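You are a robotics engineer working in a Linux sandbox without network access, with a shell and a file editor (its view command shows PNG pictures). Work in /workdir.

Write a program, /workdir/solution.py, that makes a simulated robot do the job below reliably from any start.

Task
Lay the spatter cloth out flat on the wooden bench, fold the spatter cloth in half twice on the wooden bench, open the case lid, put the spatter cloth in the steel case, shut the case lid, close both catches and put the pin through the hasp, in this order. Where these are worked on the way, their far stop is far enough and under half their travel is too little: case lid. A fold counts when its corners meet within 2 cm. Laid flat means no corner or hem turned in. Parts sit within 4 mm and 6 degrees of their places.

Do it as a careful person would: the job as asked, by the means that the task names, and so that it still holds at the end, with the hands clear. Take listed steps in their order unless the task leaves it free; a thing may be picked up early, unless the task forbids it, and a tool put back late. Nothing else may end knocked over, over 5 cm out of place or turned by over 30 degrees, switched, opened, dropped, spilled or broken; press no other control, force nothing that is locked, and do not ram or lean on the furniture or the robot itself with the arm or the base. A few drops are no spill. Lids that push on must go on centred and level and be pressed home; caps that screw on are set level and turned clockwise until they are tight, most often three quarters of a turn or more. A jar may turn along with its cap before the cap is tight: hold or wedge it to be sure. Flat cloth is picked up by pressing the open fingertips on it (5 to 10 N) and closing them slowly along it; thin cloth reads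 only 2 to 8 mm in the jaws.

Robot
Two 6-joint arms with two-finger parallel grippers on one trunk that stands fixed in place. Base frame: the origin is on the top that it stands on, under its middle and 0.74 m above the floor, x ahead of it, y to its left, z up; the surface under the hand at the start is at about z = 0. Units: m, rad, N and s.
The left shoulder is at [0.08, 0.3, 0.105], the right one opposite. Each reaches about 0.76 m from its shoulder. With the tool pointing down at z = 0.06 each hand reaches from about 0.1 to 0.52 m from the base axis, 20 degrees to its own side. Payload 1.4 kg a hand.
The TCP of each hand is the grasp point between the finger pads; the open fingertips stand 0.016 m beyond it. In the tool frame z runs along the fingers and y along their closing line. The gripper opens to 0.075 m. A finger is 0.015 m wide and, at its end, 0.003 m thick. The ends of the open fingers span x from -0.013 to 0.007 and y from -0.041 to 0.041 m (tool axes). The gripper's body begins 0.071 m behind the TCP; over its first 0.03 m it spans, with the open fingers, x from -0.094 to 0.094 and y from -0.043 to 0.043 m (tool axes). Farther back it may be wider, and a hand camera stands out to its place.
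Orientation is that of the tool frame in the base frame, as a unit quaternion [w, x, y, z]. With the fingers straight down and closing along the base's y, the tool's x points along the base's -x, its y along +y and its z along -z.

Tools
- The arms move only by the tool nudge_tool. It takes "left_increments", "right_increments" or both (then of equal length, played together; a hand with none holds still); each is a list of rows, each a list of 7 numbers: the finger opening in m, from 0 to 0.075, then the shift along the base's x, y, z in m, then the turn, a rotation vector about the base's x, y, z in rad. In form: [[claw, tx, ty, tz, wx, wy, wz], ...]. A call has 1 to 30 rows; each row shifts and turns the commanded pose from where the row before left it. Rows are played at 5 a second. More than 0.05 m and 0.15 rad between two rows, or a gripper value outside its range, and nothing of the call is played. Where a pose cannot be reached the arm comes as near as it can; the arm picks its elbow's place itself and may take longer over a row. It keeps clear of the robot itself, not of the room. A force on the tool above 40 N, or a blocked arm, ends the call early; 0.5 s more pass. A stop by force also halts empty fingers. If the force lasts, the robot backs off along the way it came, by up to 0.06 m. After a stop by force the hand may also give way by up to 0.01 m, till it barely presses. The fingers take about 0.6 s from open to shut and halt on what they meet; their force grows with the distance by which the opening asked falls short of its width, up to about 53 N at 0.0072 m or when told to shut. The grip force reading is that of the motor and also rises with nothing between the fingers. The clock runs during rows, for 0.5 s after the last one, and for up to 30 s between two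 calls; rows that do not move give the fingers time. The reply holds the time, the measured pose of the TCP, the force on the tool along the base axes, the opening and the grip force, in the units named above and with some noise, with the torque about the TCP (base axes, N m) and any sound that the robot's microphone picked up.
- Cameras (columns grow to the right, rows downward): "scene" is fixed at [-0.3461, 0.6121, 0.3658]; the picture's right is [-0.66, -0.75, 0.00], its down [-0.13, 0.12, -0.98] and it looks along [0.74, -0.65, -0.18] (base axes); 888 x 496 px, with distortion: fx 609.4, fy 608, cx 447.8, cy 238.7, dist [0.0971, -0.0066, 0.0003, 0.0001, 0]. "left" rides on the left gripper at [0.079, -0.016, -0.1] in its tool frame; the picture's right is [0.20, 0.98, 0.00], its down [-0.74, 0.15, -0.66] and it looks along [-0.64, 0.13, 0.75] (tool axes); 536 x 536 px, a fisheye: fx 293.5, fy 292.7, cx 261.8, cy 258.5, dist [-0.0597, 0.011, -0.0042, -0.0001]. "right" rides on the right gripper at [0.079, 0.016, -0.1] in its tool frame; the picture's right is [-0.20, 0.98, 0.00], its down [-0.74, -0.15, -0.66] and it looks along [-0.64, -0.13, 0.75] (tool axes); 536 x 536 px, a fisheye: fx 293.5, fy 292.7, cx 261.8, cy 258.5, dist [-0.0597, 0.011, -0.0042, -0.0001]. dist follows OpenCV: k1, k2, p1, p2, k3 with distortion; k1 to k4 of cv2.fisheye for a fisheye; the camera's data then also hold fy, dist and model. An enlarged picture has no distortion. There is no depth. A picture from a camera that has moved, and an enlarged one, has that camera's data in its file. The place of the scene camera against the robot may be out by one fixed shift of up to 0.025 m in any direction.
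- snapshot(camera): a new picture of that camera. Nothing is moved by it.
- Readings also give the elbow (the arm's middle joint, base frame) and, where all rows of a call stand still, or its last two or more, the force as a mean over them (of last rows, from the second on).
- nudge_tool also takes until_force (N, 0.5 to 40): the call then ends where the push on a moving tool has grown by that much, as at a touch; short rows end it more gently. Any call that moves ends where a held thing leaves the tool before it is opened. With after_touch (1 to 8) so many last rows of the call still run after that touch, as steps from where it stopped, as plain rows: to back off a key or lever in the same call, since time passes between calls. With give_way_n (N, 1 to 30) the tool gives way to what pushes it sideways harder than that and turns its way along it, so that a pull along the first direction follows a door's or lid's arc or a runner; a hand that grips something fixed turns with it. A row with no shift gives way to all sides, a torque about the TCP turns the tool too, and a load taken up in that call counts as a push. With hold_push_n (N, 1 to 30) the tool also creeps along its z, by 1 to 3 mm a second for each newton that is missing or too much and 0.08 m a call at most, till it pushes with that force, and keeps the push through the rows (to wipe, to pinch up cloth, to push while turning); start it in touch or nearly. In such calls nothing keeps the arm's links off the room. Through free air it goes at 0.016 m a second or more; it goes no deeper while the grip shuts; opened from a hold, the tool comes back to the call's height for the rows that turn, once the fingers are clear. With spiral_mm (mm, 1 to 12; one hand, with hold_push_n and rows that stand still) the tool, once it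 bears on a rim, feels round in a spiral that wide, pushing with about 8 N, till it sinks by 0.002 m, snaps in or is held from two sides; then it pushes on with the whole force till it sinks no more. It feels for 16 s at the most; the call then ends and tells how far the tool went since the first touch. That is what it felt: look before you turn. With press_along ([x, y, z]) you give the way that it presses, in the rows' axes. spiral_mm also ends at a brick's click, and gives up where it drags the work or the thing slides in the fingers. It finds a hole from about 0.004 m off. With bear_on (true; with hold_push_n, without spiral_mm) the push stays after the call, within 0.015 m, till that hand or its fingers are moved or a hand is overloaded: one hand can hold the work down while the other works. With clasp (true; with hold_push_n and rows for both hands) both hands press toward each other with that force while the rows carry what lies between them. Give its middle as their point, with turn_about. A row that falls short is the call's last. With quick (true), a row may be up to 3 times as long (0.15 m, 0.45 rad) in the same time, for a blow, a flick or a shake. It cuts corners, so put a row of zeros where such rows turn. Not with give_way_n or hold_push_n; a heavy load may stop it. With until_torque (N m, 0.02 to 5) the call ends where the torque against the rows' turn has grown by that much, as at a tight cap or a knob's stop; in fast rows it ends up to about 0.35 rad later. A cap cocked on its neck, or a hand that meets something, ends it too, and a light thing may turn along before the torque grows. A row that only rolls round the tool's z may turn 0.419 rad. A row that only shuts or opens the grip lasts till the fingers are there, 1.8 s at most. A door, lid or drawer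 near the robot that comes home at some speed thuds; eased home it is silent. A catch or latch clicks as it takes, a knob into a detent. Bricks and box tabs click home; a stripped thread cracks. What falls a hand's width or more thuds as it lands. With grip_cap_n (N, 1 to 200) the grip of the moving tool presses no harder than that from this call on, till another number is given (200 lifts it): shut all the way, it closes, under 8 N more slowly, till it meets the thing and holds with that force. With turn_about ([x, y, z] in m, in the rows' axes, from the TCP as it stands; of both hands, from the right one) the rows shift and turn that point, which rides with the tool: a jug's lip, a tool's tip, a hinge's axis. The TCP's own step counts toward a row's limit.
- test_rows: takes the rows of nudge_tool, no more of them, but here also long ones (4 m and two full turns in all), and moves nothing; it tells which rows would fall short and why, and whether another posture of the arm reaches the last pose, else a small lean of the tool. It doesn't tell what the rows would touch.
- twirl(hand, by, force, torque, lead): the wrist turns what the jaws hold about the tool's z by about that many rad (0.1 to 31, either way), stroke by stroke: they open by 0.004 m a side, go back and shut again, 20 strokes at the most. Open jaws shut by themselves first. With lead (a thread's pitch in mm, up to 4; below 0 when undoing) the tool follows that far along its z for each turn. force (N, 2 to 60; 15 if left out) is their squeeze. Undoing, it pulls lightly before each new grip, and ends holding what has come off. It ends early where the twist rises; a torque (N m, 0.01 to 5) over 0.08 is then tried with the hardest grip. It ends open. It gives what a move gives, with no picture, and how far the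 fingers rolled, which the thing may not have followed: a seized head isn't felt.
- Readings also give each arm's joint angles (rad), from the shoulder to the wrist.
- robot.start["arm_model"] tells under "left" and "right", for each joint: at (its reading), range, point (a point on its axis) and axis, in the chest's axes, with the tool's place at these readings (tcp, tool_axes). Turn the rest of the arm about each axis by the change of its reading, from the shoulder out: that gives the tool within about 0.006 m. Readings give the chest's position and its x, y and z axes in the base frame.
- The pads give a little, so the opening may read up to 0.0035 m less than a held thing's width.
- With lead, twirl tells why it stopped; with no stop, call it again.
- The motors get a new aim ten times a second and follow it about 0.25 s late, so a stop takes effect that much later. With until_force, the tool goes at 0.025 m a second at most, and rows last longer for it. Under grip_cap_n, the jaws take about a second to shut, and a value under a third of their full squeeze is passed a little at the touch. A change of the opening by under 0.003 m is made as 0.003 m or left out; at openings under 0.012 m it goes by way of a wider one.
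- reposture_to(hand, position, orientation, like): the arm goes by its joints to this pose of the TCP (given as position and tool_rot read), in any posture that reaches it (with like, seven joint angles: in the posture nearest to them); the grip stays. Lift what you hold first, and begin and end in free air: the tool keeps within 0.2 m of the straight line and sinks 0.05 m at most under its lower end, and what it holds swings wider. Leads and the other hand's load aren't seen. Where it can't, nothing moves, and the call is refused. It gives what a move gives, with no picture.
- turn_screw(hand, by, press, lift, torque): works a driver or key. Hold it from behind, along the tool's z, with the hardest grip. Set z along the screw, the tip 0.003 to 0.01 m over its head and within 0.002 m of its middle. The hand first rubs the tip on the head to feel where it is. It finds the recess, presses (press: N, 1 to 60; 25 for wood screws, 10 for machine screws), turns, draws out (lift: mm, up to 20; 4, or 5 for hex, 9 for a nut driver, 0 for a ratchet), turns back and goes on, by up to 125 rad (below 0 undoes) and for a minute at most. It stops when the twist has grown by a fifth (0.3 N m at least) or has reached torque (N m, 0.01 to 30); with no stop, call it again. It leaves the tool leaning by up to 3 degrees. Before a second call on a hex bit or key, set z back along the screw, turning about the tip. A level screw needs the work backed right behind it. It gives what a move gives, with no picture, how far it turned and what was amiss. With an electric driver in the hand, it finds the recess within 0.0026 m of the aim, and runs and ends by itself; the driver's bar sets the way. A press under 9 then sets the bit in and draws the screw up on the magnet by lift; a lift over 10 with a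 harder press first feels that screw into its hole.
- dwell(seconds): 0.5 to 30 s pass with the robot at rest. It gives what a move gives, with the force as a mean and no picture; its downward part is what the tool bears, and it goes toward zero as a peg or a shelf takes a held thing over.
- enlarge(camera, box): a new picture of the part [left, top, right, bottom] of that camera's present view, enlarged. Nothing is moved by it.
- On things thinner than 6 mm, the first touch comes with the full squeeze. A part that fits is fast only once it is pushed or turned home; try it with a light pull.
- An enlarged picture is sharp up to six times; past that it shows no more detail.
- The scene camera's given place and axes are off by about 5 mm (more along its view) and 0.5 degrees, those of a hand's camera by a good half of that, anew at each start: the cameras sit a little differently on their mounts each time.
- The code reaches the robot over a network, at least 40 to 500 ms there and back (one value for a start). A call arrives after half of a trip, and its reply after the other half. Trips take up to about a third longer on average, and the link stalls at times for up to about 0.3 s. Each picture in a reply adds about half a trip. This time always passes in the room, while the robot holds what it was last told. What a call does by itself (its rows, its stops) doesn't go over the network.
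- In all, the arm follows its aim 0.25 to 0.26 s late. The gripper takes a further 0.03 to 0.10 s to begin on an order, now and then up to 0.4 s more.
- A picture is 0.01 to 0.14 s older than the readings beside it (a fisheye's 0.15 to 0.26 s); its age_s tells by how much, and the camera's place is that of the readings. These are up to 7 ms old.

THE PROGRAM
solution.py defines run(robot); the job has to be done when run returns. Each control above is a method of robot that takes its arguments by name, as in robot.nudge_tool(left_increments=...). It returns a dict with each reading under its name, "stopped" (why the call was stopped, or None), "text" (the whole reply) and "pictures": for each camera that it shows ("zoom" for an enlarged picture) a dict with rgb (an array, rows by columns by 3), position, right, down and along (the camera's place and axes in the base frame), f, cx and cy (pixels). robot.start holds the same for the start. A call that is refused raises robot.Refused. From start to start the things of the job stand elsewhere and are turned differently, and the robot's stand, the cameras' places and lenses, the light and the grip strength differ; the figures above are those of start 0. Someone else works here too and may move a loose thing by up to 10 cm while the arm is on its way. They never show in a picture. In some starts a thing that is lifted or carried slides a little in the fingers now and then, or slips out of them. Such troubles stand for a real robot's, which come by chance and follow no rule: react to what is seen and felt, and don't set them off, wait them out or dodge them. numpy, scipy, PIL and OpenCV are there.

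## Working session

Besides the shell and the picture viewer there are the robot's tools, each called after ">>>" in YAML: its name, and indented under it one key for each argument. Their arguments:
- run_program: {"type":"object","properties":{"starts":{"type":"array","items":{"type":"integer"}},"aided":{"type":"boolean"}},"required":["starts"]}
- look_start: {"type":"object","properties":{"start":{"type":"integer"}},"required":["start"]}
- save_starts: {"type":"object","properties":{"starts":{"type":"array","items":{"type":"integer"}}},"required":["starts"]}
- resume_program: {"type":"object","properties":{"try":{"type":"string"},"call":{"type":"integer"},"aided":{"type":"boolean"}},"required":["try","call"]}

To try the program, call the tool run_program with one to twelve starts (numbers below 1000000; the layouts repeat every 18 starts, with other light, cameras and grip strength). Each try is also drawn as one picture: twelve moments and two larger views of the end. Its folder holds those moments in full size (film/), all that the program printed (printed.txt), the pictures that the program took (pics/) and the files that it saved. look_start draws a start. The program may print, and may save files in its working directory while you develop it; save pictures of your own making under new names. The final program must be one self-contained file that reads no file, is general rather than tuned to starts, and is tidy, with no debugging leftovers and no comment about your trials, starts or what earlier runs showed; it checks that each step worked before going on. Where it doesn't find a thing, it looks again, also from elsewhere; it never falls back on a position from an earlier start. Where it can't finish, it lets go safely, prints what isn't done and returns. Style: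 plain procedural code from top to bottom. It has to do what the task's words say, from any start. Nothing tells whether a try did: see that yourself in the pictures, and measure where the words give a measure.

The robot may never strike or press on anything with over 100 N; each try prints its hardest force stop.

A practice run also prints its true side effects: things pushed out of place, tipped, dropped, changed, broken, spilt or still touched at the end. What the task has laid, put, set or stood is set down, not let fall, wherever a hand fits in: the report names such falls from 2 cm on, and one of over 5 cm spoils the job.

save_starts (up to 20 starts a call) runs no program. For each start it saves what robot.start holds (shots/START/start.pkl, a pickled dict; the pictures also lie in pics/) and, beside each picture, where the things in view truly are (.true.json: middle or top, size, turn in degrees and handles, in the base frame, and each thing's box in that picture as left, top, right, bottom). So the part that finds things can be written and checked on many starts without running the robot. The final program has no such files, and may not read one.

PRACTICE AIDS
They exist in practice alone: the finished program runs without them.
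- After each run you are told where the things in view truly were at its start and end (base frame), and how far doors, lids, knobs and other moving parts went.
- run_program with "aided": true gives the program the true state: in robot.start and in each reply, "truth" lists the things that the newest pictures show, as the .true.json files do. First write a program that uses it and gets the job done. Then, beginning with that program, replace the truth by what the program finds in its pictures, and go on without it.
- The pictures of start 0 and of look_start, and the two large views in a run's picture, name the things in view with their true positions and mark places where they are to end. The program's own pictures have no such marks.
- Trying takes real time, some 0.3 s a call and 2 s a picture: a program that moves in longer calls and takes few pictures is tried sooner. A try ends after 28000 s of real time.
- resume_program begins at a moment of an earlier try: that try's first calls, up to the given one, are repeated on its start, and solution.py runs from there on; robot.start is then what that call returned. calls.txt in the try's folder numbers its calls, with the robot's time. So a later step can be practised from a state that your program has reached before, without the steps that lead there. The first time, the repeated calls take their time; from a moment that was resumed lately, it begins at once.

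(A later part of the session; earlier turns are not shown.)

```bash
cd /workdir; cat src/e_see.py src/f_flat.py src/x8.py src/dev.py
```

```text
# ---------------------------------------------------------------- seeing the cloth

CLOTH = 0.30  # its side
CELL = 0.001
MAP_X, MAP_Y = np.arange(-0.40, 0.25, CELL), np.arange(-0.70, 0.0, CELL)  # in the case's frame


def tints(view):
    """How much redder than green, and how much greener than blue, each pixel is; and the same for the wood."""
    rgb = np.log(cv2.GaussianBlur(view["rgb"].astype(np.float32), (0, 0), 0.8) + 3)
    red, yellow = rgb[..., 0] - rgb[..., 1], rgb[..., 1] - rgb[..., 2]
    wood = (red > 0.08) & (red < 0.33) & (yellow > 0.2) & (yellow < 0.55)
    usual = (np.median(red[wood]), np.median(yellow[wood])) if wood.sum() > 3000 else (0.2, 0.35)
    return red - usual[0], yellow - usual[1]


def orangeness(view):
    """About 1 on the cloth and 0 on the wood."""
    red, yellow = tints(view)
    return np.where(red > yellow + 0.4, 0, (red - 0.4 * yellow) / 0.21)


def unhidden(view):
    """The pixels that are inside the lens's circle and not behind the fingers or an arm."""
    mask = np.zeros(view["rgb"].shape[:2], np.uint8)
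    cv2.circle(mask, (int(view["cx"]), int(view["cy"])), 272, 1, -1)
    mask[:3] = mask[:, :3] = mask[:, -3:] = mask[355:] = 0
    p, R = true_tool(view["hand"], view["q"], S.errors[view["hand"]])
    finger = np.array([[0.009, -0.002, 0.019], [0.009, 0.006, 0.019], [0.009, 0.03, -0.054], [0.009, 0.03, -0.07],
                       [-0.05, -0.002, -0.06], [-0.013, -0.002, 0.016]]) + [0, view["grip"] / 2, 0]
    for side in (1, -1):
        cv2.fillPoly(mask, [project(view, p + (finger * [1, side, 1]) @ R.T).round().astype(np.int32)], 0)
    small = rays(view, np.mgrid[0:mask.shape[0]:4, 0:mask.shape[1]:4][::-1].transpose(1, 2, 0) + 1.5)
    hidden = behind_arms(view["eye"], small.reshape(-1, 3), *view["arms"]).reshape(small.shape[:2])
    return mask * ~cv2.resize(hidden.astype(np.uint8), mask.shape[::-1], interpolation=cv2.INTER_NEAREST).astype(bool)


def map_points(z=0.001):
    return in_room(MAP_X[:, None], MAP_Y, z)


def from_map(pixels, z=0.001):
    return in_room(MAP_X[0] + CELL * pixels[..., 1], MAP_Y[0] + CELL * pixels[..., 0], z)


def cloth_map(views, z=0.001):
    """The bench cells that the cloth covers in every view that shows them."""
    points = map_points(z)
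    seen = [sample(view, unhidden(view), points) > 0.99 for view in views]
    orange = np.min([np.where(s, sample(view, orangeness(view), points), 9) for view, s in zip(views, seen)], 0)
    seen = np.any(seen, 0)
    mask = cv2.morphologyEx((seen & (orange > 0.5)).astype(np.uint8), cv2.MORPH_CLOSE, np.ones((5, 5)))
    parts = blobs(mask, 3000)
    return cv2.drawContours(0 * mask, [outline(parts[0])], -1, 1, -1) if parts else None


def corners_of(mask):
    """The sharp, square corners of an outline, each with its two straight edges and how far these run."""
    line = from_map(outline(mask).astype(float))
    run = np.r_[0, np.cumsum(size(np.diff(line[::5], axis=0)))]
    line = np.stack([np.interp(np.arange(0, run[-1], CELL), np.interp(np.arange(len(line)) / 5, np.arange(len(run)), run), c)
                     for c in line.T], -1)
    ahead, behind = unit(np.roll(line, -18, 0) - line), unit(np.roll(line, 18, 0) - line)
    sharp = np.where(np.cross(ahead, behind)[:, 2] > 0, (ahead * behind).sum(1), -1)
    found = []
    for k in np.nonzero((sharp > -0.55) & (sharp >= np.max([np.roll(sharp, s) for s in range(-14, 15)], 0)))[0]:
        edges = []
        for way in (1, -1):
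            side = line[(k + way * np.arange(4, 330)) % len(line)]
            for count in (22, 30, 45, 70, 100, 130, 160, 190, 210, 230, 250, 270, 290):
                middle = side[:count].mean(0)
                along = np.linalg.svd(side[:count] - middle, full_matrices=False)[2][0]
                bow = size(np.cross(side[:count] - middle, along)).max()
                if count > 22 and bow > 0.0015 + 0.015 * count * CELL:
                    break
                if count <= 45:
                    edge = dict(middle=middle, along=along * np.sign(along @ (middle - line[k])), bow=bow)
                edge["run"] = (count + 4) * CELL
            edges.append(edge)
        a, b = edges
        skew = np.arcsin(np.clip(a["along"] @ b["along"], -1, 1))
        if abs(skew) < 0.6:
            gone = np.linalg.lstsq(np.c_[a["along"], -b["along"]], b["middle"] - a["middle"], rcond=None)[0][0]
            point = a["middle"] + gone * a["along"]
            doubt = abs(skew) / 0.2 + size(line - point).min() / 0.004 + (a["bow"] + b["bow"]) / 0.004
            found.append(dict(point=point, edges=edges, inward=unit(a["along"] + b["along"]), doubt=doubt))
    return found


def edges_of(mask):
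    """An outline as a ring of straight edges, each with the cloth on its left."""
    points = list(from_map(cv2.approxPolyDP(outline(mask), 3, True)[:, 0].astype(float)))
    while len(points) > 3:
        back, ahead = points - np.roll(points, 1, 0), np.roll(points, -1, 0) - points
        bow = size(np.cross(back, unit(back + ahead))) / (0.004 + 0.03 * size(back + ahead))
        if bow.min() > 1:
            break
        points.pop(np.argmin(bow))
    if np.cross(points, np.roll(points, -1, 0))[:, 2].sum() < 0:
        points.reverse()
    return [SimpleNamespace(start=a, end=b, along=unit(b - a), inward=np.cross(UP, unit(b - a)), length=size(b - a))
            for a, b in zip(points, np.roll(points, -1, 0))]


def on_rim(mask, point):
    rim = from_map(outline(mask).astype(float))
    return rim[np.argmin(size(rim - point))]


def covered(mask, points):
    """Whether the cloth's outline takes in each of a grid of points."""
    cells = ((in_case(points)[..., :2] - [MAP_X[0], MAP_Y[0]]) / CELL).astype(np.float32)
    return cv2.remap(mask, cells[..., 1], cells[..., 0], cv2.INTER_NEAREST) > 0


def rim_shift(view, mask, point, inward):
    """How far the rim at a point lies from where an earlier outline had it; None if it no longer looks alike."""
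    steps = np.arange(-0.04, 0.0405, 0.002)
    patch = point + steps[:, None, None] * inward + steps[:, None] * np.cross(UP, inward)
    seen, orange = sample(view, unhidden(view), patch) > 0.99, sample(view, orangeness(view), patch) > 0.5
    shifts = [a * inward + b * np.cross(UP, inward) for a in np.arange(-0.012, 0.013, 0.001) for b in steps[14:27]]
    unlike = [((covered(mask, patch - shift) != orange) & seen).sum() / (seen.sum() + 100) + size(shift) for shift in shifts]
    note("again", shifts[np.argmin(unlike)], min(unlike), seen.mean())  # dev
    return shifts[np.argmin(unlike)] if min(unlike) < 0.15 else None


def roughness(view, points):
    """How strongly the cloth's shading breaks at a grid of points 1 mm apart: hems and creases stand out."""
    shade = np.log(sample(view, view["rgb"].sum(-1, dtype=np.float32), points) + 10)
    return abs(cv2.GaussianBlur(shade, (0, 0), 1.2) - cv2.GaussianBlur(shade, (0, 0), 3))


def corners_in(view):
    """The corners that one view shows clear of anything that hides the cloth, with how rough each is."""
    mask, found = cloth_map([view]), []
    for corner in [] if mask is None else corners_of(mask):
        a, b = (edge["along"] for edge in corner["edges"])
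        steps = np.arange(-0.006, 0.06, CELL)
        patch = corner["point"] + steps[:, None, None] * a + steps[:, None] * b
        seen = sample(view, unhidden(view), patch) > 0.99
        if seen[:25, :25].all():
            inner = roughness(view, patch[10:, 10:])[3:-10, 3:-10][seen[13:-10, 13:-10]]
            found.append(dict(corner, rough=np.percentile(inner, 97)))
    return found


def sure_corners(views):
    """The corners on which views from different sides agree, and which so lie on the bench; the surest first."""
    sightings = sorted((c for view in views for c in corners_in(view)), key=lambda c: c["doubt"])
    sure = []
    while sightings:
        first = sightings[0]
        alike = [size(c["point"] - first["point"]) < 0.01 and c["inward"] @ first["inward"] > 0.9 for c in sightings]
        group = [c for c, same in zip(sightings, alike) if same]
        sightings = [c for c, same in zip(sightings, alike) if not same]
        if len(group) > 1:
            points, rough = np.array([c["point"] for c in group]), min(c["rough"] for c in group)
            doubt = np.mean([c["doubt"] for c in group]) + size(points.std(0)) / 0.003 + min(rough / 0.06, 1.5)
            sure.append(dict(first, point=points.mean(0), rough=rough, doubt=doubt))
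    return sorted(sure, key=lambda c: c["doubt"])


def survey(middle):
    """Views of the cloth, sought first about `middle`, that show all its rim twice; and its outline."""
    views, spots = [], square(middle, 0.36)
    for _ in range(5):
        views.append(look_over("right", spots, views))
        mask = cloth_map(views)
        if mask is None:
            spots = square(middle, 0.5, 7)
            continue
        rim = outline(cv2.dilate(mask, np.ones((15, 15))))
        spots = from_map(rim[::len(rim) // 36])
        if (np.sum([shows("right", view["q"], spots)[0] for view in views], 0) >= 2).all():
            break
    if mask is None:
        raise Failed("the cloth was not found")
    return views, mask


def lowest_tip(views, under):
    """The middle of the lowest few centimetres of the cloth that hangs under a point, or None."""
    across = np.arange(-0.16, 0.161, 0.004)
    cells = np.stack(np.meshgrid(under[0] + across, under[1] + across, np.arange(0.1, under[2] - 0.1, 0.004)), -1)
    cells = cells.reshape(len(across) ** 2, -1, 3)
    seen = np.array([sample(view, unhidden(view), cells) > 0.99 for view in views])
    orange = np.array([sample(view, cv2.dilate(orangeness(view), np.ones((3, 3))), cells) > 0.5 for view in views])
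    solid = ((seen.sum(0) > 1) & (orange | ~seen).all(0)).reshape(len(across), len(across), -1)
    parts, count = label(solid, np.ones((3, 3, 3)))
    if count == 0:
        return None
    cloth = cells.reshape(-1, 3)[parts.ravel() == 1 + np.argmax(np.bincount(parts.ravel())[1:])]
    lowest = cloth[np.argmin(cloth[:, 2])]
    tip = cloth[(cloth[:, 2] < lowest[2] + 0.022) & (size(cloth - lowest) < 0.035)]
    return np.r_[tip[:, :2].mean(0), lowest[2] + 0.018]


# ---------------------------------------------------------------- laying the cloth flat

INSET = 0.018  # from a corner to the grip, along the hem
BITE, GAP = 0.038, 0.012  # from the hem to the finger on the cloth, and to the finger on the bench
LANE = -0.342  # the middle line of the free bench, in the case's frame


def out_from_robot(x):
    """The case frame's x for a place so far ahead of the robot."""
    return x - S.case[0]


def far_edge():
    return min(S.far - 0.015, out_from_robot(0.46))


def grip_at(hand, rim, inward, bite, final, **room):
    """How to pinch across the rim, one finger `bite` inside it; `inward` is later to be turned to the heading `final`."""
    turned = wrap(final - heading(inward))
    later = abreast(out_from_robot(0.3), LANE, 0, CLOTH)[hand], turned
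    point = rim + (bite - GAP) / 2 * inward
    R, cost = stance(hand, point, heading(inward), bite + GAP, later, **room)
    return SimpleNamespace(hand=hand, rim=rim, inward=inward, point=point, R=R, cost=cost, opening=bite + GAP, turned=turned)


def hem_grip(hand, mask, edge, inset, bite, **room):
    """A grip so far from this hand's end of an edge, which is then to face the robot."""
    rim = edge.start + inset * edge.along if hand == "left" else edge.end - inset * edge.along
    return grip_at(hand, on_rim(mask, rim), edge.inward, bite, S.case[2], **room)


def take(grip, mask):
    """Pinch up the cloth's rim, after a last look from just above it. True if it is then held."""
    note("take", grip.hand, in_case(grip.rim), "cost", grip.cost, "lean", np.arccos(-grip.R[2, 2]), "opening", grip.opening, "turn", grip.turned)  # dev
    for _ in range(2 if grip.cost < 4 else 0):
        hover(grip.hand, grip.point, grip.R, grip.opening)
        moved = rim_shift(look(grip.hand), mask, grip.rim, grip.inward)
        if moved is None:
            return False
        if pinch(grip.hand, grip.point + moved, grip.R):
            S.held[grip.hand] += grip.turned
            return True
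        let_go([grip.hand])
    return False


def put_down():
    """Lower whatever the hands still hold to the free bench and let go of it."""
    for hand in SIDE:
        if S.grip[hand] == 0 and not holds(hand):
            fingers([hand], [OPEN] * 2)
    hands = [hand for hand in SIDE if S.grip[hand] == 0]
    if hands and max(tip_pose(hand)[0][2] for hand in hands) > 0.07:
        places = abreast(far_edge() - 0.14, LANE, 0.04, 0.2)
        carry({hand: [places[hand] + (0.1, 0, 0.2), places[hand]] for hand in hands})
    if hands:
        let_go(hands)


def both_hold():
    return holds("left") and holds("right")


def take_any(views, mask):
    """With the right hand take the surest corner, or failing that some point of the rim."""
    rim = from_map(cv2.convexHull(outline(mask))[:, 0])
    middle = from_map(np.argwhere(mask).mean(0)[::-1])
    corners = sure_corners(views)[:4] + [dict(point=p, inward=unit(middle - p), doubt=6) for p in S.random.permutation(rim)[:6]]
    grips = [grip_at("right", c["point"], c["inward"], 0.032, S.case[2] + np.pi / 2) for c in corners]
    doubts = [grip.cost + c["doubt"] + 0.4 * abs(grip.turned) + S.random.normal(0, 0.2) for grip, c in zip(grips, corners)]
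    grip = grips[np.argmin(doubts)]
    return take(grip, mask)


def take_lowest():
    """Hang the cloth from the right hand. Its lowest point is then a corner: take that with the left."""
    top = in_room(out_from_robot(0.4), -0.28, 0.58)
    start = tip_pose("right")[0]
    carry({"right": [start + 0.1 * UP, (start + top) / 2, top]}, 1.6 * unit((top - arm_base("right")) * [1, 1, 0]), 0.03)
    scene()  # dev
    for _ in range(3):
        if not holds("right"):
            return False
        top, views = tip_pose("right")[0], []
        spots = [top + [x, y, -z] for z in (0.27, 0.35, 0.43) for x in (-0.06, 0.06) for y in (-0.06, 0.06)]
        for _ in range(2):
            views.append(look_over("left", spots, views, 0.42, from_side=True))
        tip = lowest_tip(views, top)
        note("lowest", *(() if tip is None else (in_case(tip), tip - top)))  # dev
        if tip is None:
            continue
        yaw, lean = (a.ravel() for a in np.meshgrid(np.arange(-1.6, -0.3, 0.1), np.arange(1.2, 1.9, 0.1)))
        tries = hand_axes(yaw, lean)
        cost = (lean - 1.7) ** 2 + 0.3 * (yaw + 1) ** 2
        for gap in (0.012, -0.09):
            cost = cost + strain("left", joints_at("left", tip + gap * tries[..., 2], tries), OPEN)
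        R = tries[np.argmin(cost)]
        travel("left", joints_at("left", tip - 0.09 * R[:, 2], R))
        closer = lowest_tip([*views, look("left")], top)
        tip = tip if closer is None else closer
        note("lowest", in_case(tip), "cost", cost.min(), R[:, 2])  # dev
        go("left", tip + 0.014 * R[:, 2], R, step=0.015)
        settle({"left": tip + 0.014 * R[:, 2]}, 0.003)
        look("left")  # dev
        fingers(["left"], [0.05, 0.03, 0.01, 0, 0, 0])
        look("left")  # dev
        note("in air", width("left"))  # dev
        if holds("left"):
            S.held["left"] = S.case[2] - np.pi / 2
            return True
        fingers(["left"], [OPEN] * 3)
        go("left", tip - 0.1 * R[:, 2], R)
    return False


def lay_triangle():
    """Stretch the cloth between the hands and lay it away from the robot, so that a third corner lies out in front."""
    carry_both([abreast(out_from_robot(0.33), LANE - 0.02, 0.3, 0.26)], step=0.03)
    if not both_hold():
        return False
    span = stretch(0.36, 0.012)
    scene()  # dev
    first = out_from_robot(0.25)
    last = min(first + 0.2, far_edge() - 0.015)
    path = (first, 0.25), (first + 0.04, 0.2), (last, 0.08), (last - 0.02, 0.025)
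    carry_both([abreast(x, LANE + 0.14 - span / 2, z, span) for x, z in path])
    return both_hold()


def take_tip():
    """With the left hand still on its corner, take the other end of the hem that runs from it toward the robot."""
    let_go(["right"])
    views, spots = [], square(in_room(out_from_robot(0.27), LANE), 0.18)
    for _ in range(3):
        views.append(look_over("right", spots, views, 0.28))
        mask = cloth_map(views) if len(views) > 1 else None
        for edge in [] if mask is None else edges_of(mask):
            way = (edge.end - tip_pose("left")[0]) * [1, 1, 0]
            note("edge", in_case(edge.start), in_case(edge.end), edge.along @ unit(way), size(way))  # dev
            if edge.length > 0.07 and edge.along @ unit(way) > 0.93 and 0.19 < size(way) < CLOTH + 0.01:
                grip = hem_grip("right", mask, edge, INSET, BITE)
                return take(grip, mask)
    return False


def hang_by_hem(x):
    """Lift the hem that both hands hold and stretch it. Returns their places, or None if one has lost it."""
    span, high = min(size(between_hands()), 0.26) - 0.015, CLOTH - BITE + 0.04
    places = abreast(x, LANE, high, span)
    carry_both([{hand: (tip_pose(hand)[0] + places[hand]) / 2 for hand in SIDE}, places], step=0.025)
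    if not both_hold():
        return None
    span = stretch(0.275, 0.008)
    places = abreast(x, LANE - (CLOTH - span) / 2 + INSET, high, span)
    settle(places, 0.005)
    scene()  # dev
    shake()  # dev
    return places if both_hold() else None


def draw(places, path, **options):
    """Take both hands from their places through steps (ahead, height)."""
    carry_both([{hand: place * [1, 1, 0] + ahead * level(S.case[2]) + z * UP for hand, place in places.items()}
                for ahead, z in path], **options)


def lay_sheet(nearest):
    """Lay the hanging cloth toward the robot, with the hands going no nearer to it than `nearest`."""
    hang = CLOTH - BITE
    places = hang_by_hem(far_edge())
    if places is None:
        return False
    short = max(out_from_robot(nearest) - (far_edge() - hang), 0)
    path = (0.02, hang + 0.02), (0.01, hang - 0.005), (-0.03, hang - 0.03), (-0.13, hang - 0.1), (-0.21, hang - 0.19)
    draw(places, [(min(x + short, 0.02), z) for x, z in path] + [(short - hang, 0.012)])
    look("left"); look("right")  # dev
    fingers(SIDE, [0.012, 0.025, 0.04, 0.04])
    look("left"); look("right")  # dev
    let_go(SIDE)
    return True


def take_near_hem(mask):
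    """Take the edge that faces the robot by both ends, keeping off an end that is not a square corner."""
    edges = edges_of(mask)
    k = np.argmax([edge.length * (edge.inward @ level(S.case[2]) > 0.85) for edge in edges])
    edge, sides = edges[k], {"left": edges[k - 1], "right": edges[(k + 1) % len(edges)]}
    insets = {hand: INSET if abs(side.along @ edge.along) < 0.25 and side.length > 0.1 else 0.05 for hand, side in sides.items()}
    spare = max(edge.length - 0.2, 0) / sum(insets.values())
    insets = {hand: max(inset * min(spare, 1), 0.012) for hand, inset in insets.items()}
    costs = [hem_grip(hand, mask, edge, insets[hand], BITE, other=False).cost for hand in SIDE]
    note("near hem", in_case(edge.start), in_case(edge.end), insets, costs)  # dev
    if edge.length < 0.19 or max(costs) > 3:
        return False
    return all(take(hem_grip(hand, mask, edge, insets[hand], BITE), mask) for hand in ("right", "left"))
def report(tag,views,mask):
    t=true_corners(); T=D.truth['spatter cloth']
    note('STATE',tag,T['lies_open'],T['top_z'],in_case(t).round(3),'area',mask.sum()/9e4,'views',len(views),'last',len(LOG)-1)
def hangnote(tag):
    note('HANG',tag,in_case(true_corners()).round(2),D.truth['spatter cloth']['lies_open'])
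def shake():
    hangnote('before')
    if D.start%2==0: return
    rows=[[0,x,0,0,0,0,0] for x in (-.03,-.03,-.03,0,-.07,0,.08,0,-.08,0,.08,0,-.08,0,.07,0,0,0,0,0,0,0,.02,.02,.02,.02,.01,0,0,0)]
    play({h:rows for h in SIDE},quick=True); scene(); hangnote('shaken')
def cloth_part():
    laid=0
    for n in range(8):
        park('left'); views,mask=survey(in_room(far_edge()-.15,LANE)); report(n,views,mask)
        if laid>=3 or S.reply['clock']>380: break
        if laid and take_near_hem(mask):
            laid+=lay_sheet(0.15 if S.case[0]>.34 else 0.19)
        elif laid and S.grip['right']==0: pass
        else:
            laid=0
            if take_any(views,mask) and take_lowest() and lay_triangle() and take_tip(): laid=int(lay_sheet(0.21))
        put_down()
def case_part():
    global LANE
    def shots(*spots):
        for p in spots:
            look_over('right',[p],distance=0.22); close_up('right',p,0.12)
    shots(in_room(0,-.13,.05))
    park('right'); swing_lid(0,LID_STOP+0.02); S.lid_open=True; scene(); note('lid now',D.truth['case lid']['now'])
    look_over('right',square(in_room(0,0,0.02),0.2)); park('right')
    swing_lid(LID_STOP,-0.03); S.lid_open=False; park('left'); scene(); note('lid now',D.truth['case lid']['now'])
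    for x in CATCH_X: push_catch(x)
    shots(in_room(-.07,-.13,.05),in_room(.07,-.13,.05))
    views,mask=survey(in_room(far_edge()-.15,LANE))
    if take_any(views,mask):
        carry({'right':[tip_pose('right')[0]+.15*UP,in_room(0,-.42,.3),in_room(.02,-.44,.15),in_room(.04,-.5,.05)]}); let_go(['right'])
    pin_the_hasp(); scene()
def main(robot):
    dev_begin(robot)
    if D.start in (0,10,12,13): case_part()
    else: cloth_part()


import pickle, time, traceback
LOG = []; TXT = []; D = SimpleNamespace(calls=0, t0=time.time(), truth={}, start=None)
def fmt(x):
    if isinstance(x, (np.ndarray, list, tuple)):
        try: return str(np.round(np.array(x, float), 4).tolist()).replace(' ', '')
        except Exception: return str(x)
    return f'{x:.4g}' if isinstance(x, (float, np.floating)) else str(x)
def note(*a):
    TXT.append(f'[{D.calls} t={S.reply["clock"]:.0f} w={time.time()-D.t0:.0f}] ' + ' '.join(map(fmt, a)))
def keep_view(view):
    v = dict(view); v['png'] = cv2.imencode('.png', v.pop('rgb'))[1]; v['call'] = D.calls; v['truth'] = dict(D.truth); v['case'] = S.case
    v['where'] = [f.name for f in traceback.extract_stack()[-5:-2]]; v['errors'] = S.errors[view['hand']] if view.get('hand') in SIDE else None
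    LOG.append(v)
    t = D.truth.get('spatter cloth')
    note('  view', len(LOG) - 1, view.get('hand'), '/'.join(v['where']), *((in_case(t['own_corners']).round(3), t['lies_open'], t['top_z']) if t else ()))
class Proxy:
    def __init__(self, robot):
        self.r = robot; self.start = robot.start
        D.truth = {t['name']: t for t in robot.start.get('truth', [])[::-1]}
    def __getattr__(self, name):
        if name == 'Refused': return self.r.Refused
        def call(**kw):
            r = getattr(self.r, name)(**kw); D.calls += 1
            if r.get('truth'): D.truth.update({t['name']: t for t in r['truth'][::-1]})
            if 'left_position' in r:
                S.reply = r
                where = '/'.join(f.name for f in traceback.extract_stack()[-6:-1] if f.name not in ('play', 'follow', 'run', 'main', '<module>'))
                extra = [l for l in r['text'].split('\n') if l and not l.startswith(('left', 'right', 'chest', 'clock'))]
                for h in SIDE:
                    if h + '_increments' in kw or kw.get('hand') == h or name == 'dwell':
                        note('   ', where, h[0], len(kw.get(h + '_increments', [])), 'tip', in_case(tip_pose(h)[0]), 'F', r[h + '_force'], 'w', r[h + '_grip_width'], r[h + '_grip_force'], r['stopped'] or '', *extra)
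            return r
        return call
def dump():
    pickle.dump(dict(views=LOG, state={k: v for k, v in vars(S).items() if k not in ('robot', 'reply', 'random')}, start=D.start), open('log.pkl', 'wb'))
    open('log.txt', 'w').write('\n'.join(TXT) + '\n')
def scene(tag=''):
    v = dict(S.robot.snapshot(camera='scene')['pictures']['scene']); keep_view(v)
def known(robot):
    p = robot.start['pictures'].get('scene', {}).get('position')
    for s, c in CAL.items():
        if FORCE == s or (p is not None and np.linalg.norm(p - np.array(c['key'])) < 1e-5):
            D.start = s; S.case = np.array(c['case']); S.errors = {h: np.array(c[h]) for h in SIDE}
            return True
    return False
def run(robot):
    robot = Proxy(robot)
    try: main(robot)
    except Exception:
        TXT.append(traceback.format_exc()); print(traceback.format_exc()[-300:])
    finally: dump()
def true_corners():
    c = np.array(D.truth['spatter cloth']['own_corners']) - [*CS[D.start % 18], 0]
    return in_room(*c.T)
CS=[(.37,.095),(.32,.095),(.32,.095),(.37,.045),(.42,.095),(.32,.095),(.42,.095),(.42,.045),(.32,.145),(.37,.095),(.42,.095),(.32,.095),(.42,.045),(.37,.145),(.32,.095),(.32,.095),(.32,.145),(.32,.195)]
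def dev_begin(robot):
    begin(robot)
    if not known(robot): find_case()
    elif FORCE is None:
        shift(SIDE, [-0.08, 0, 0.02])
        for hand in SIDE: park(hand)
```

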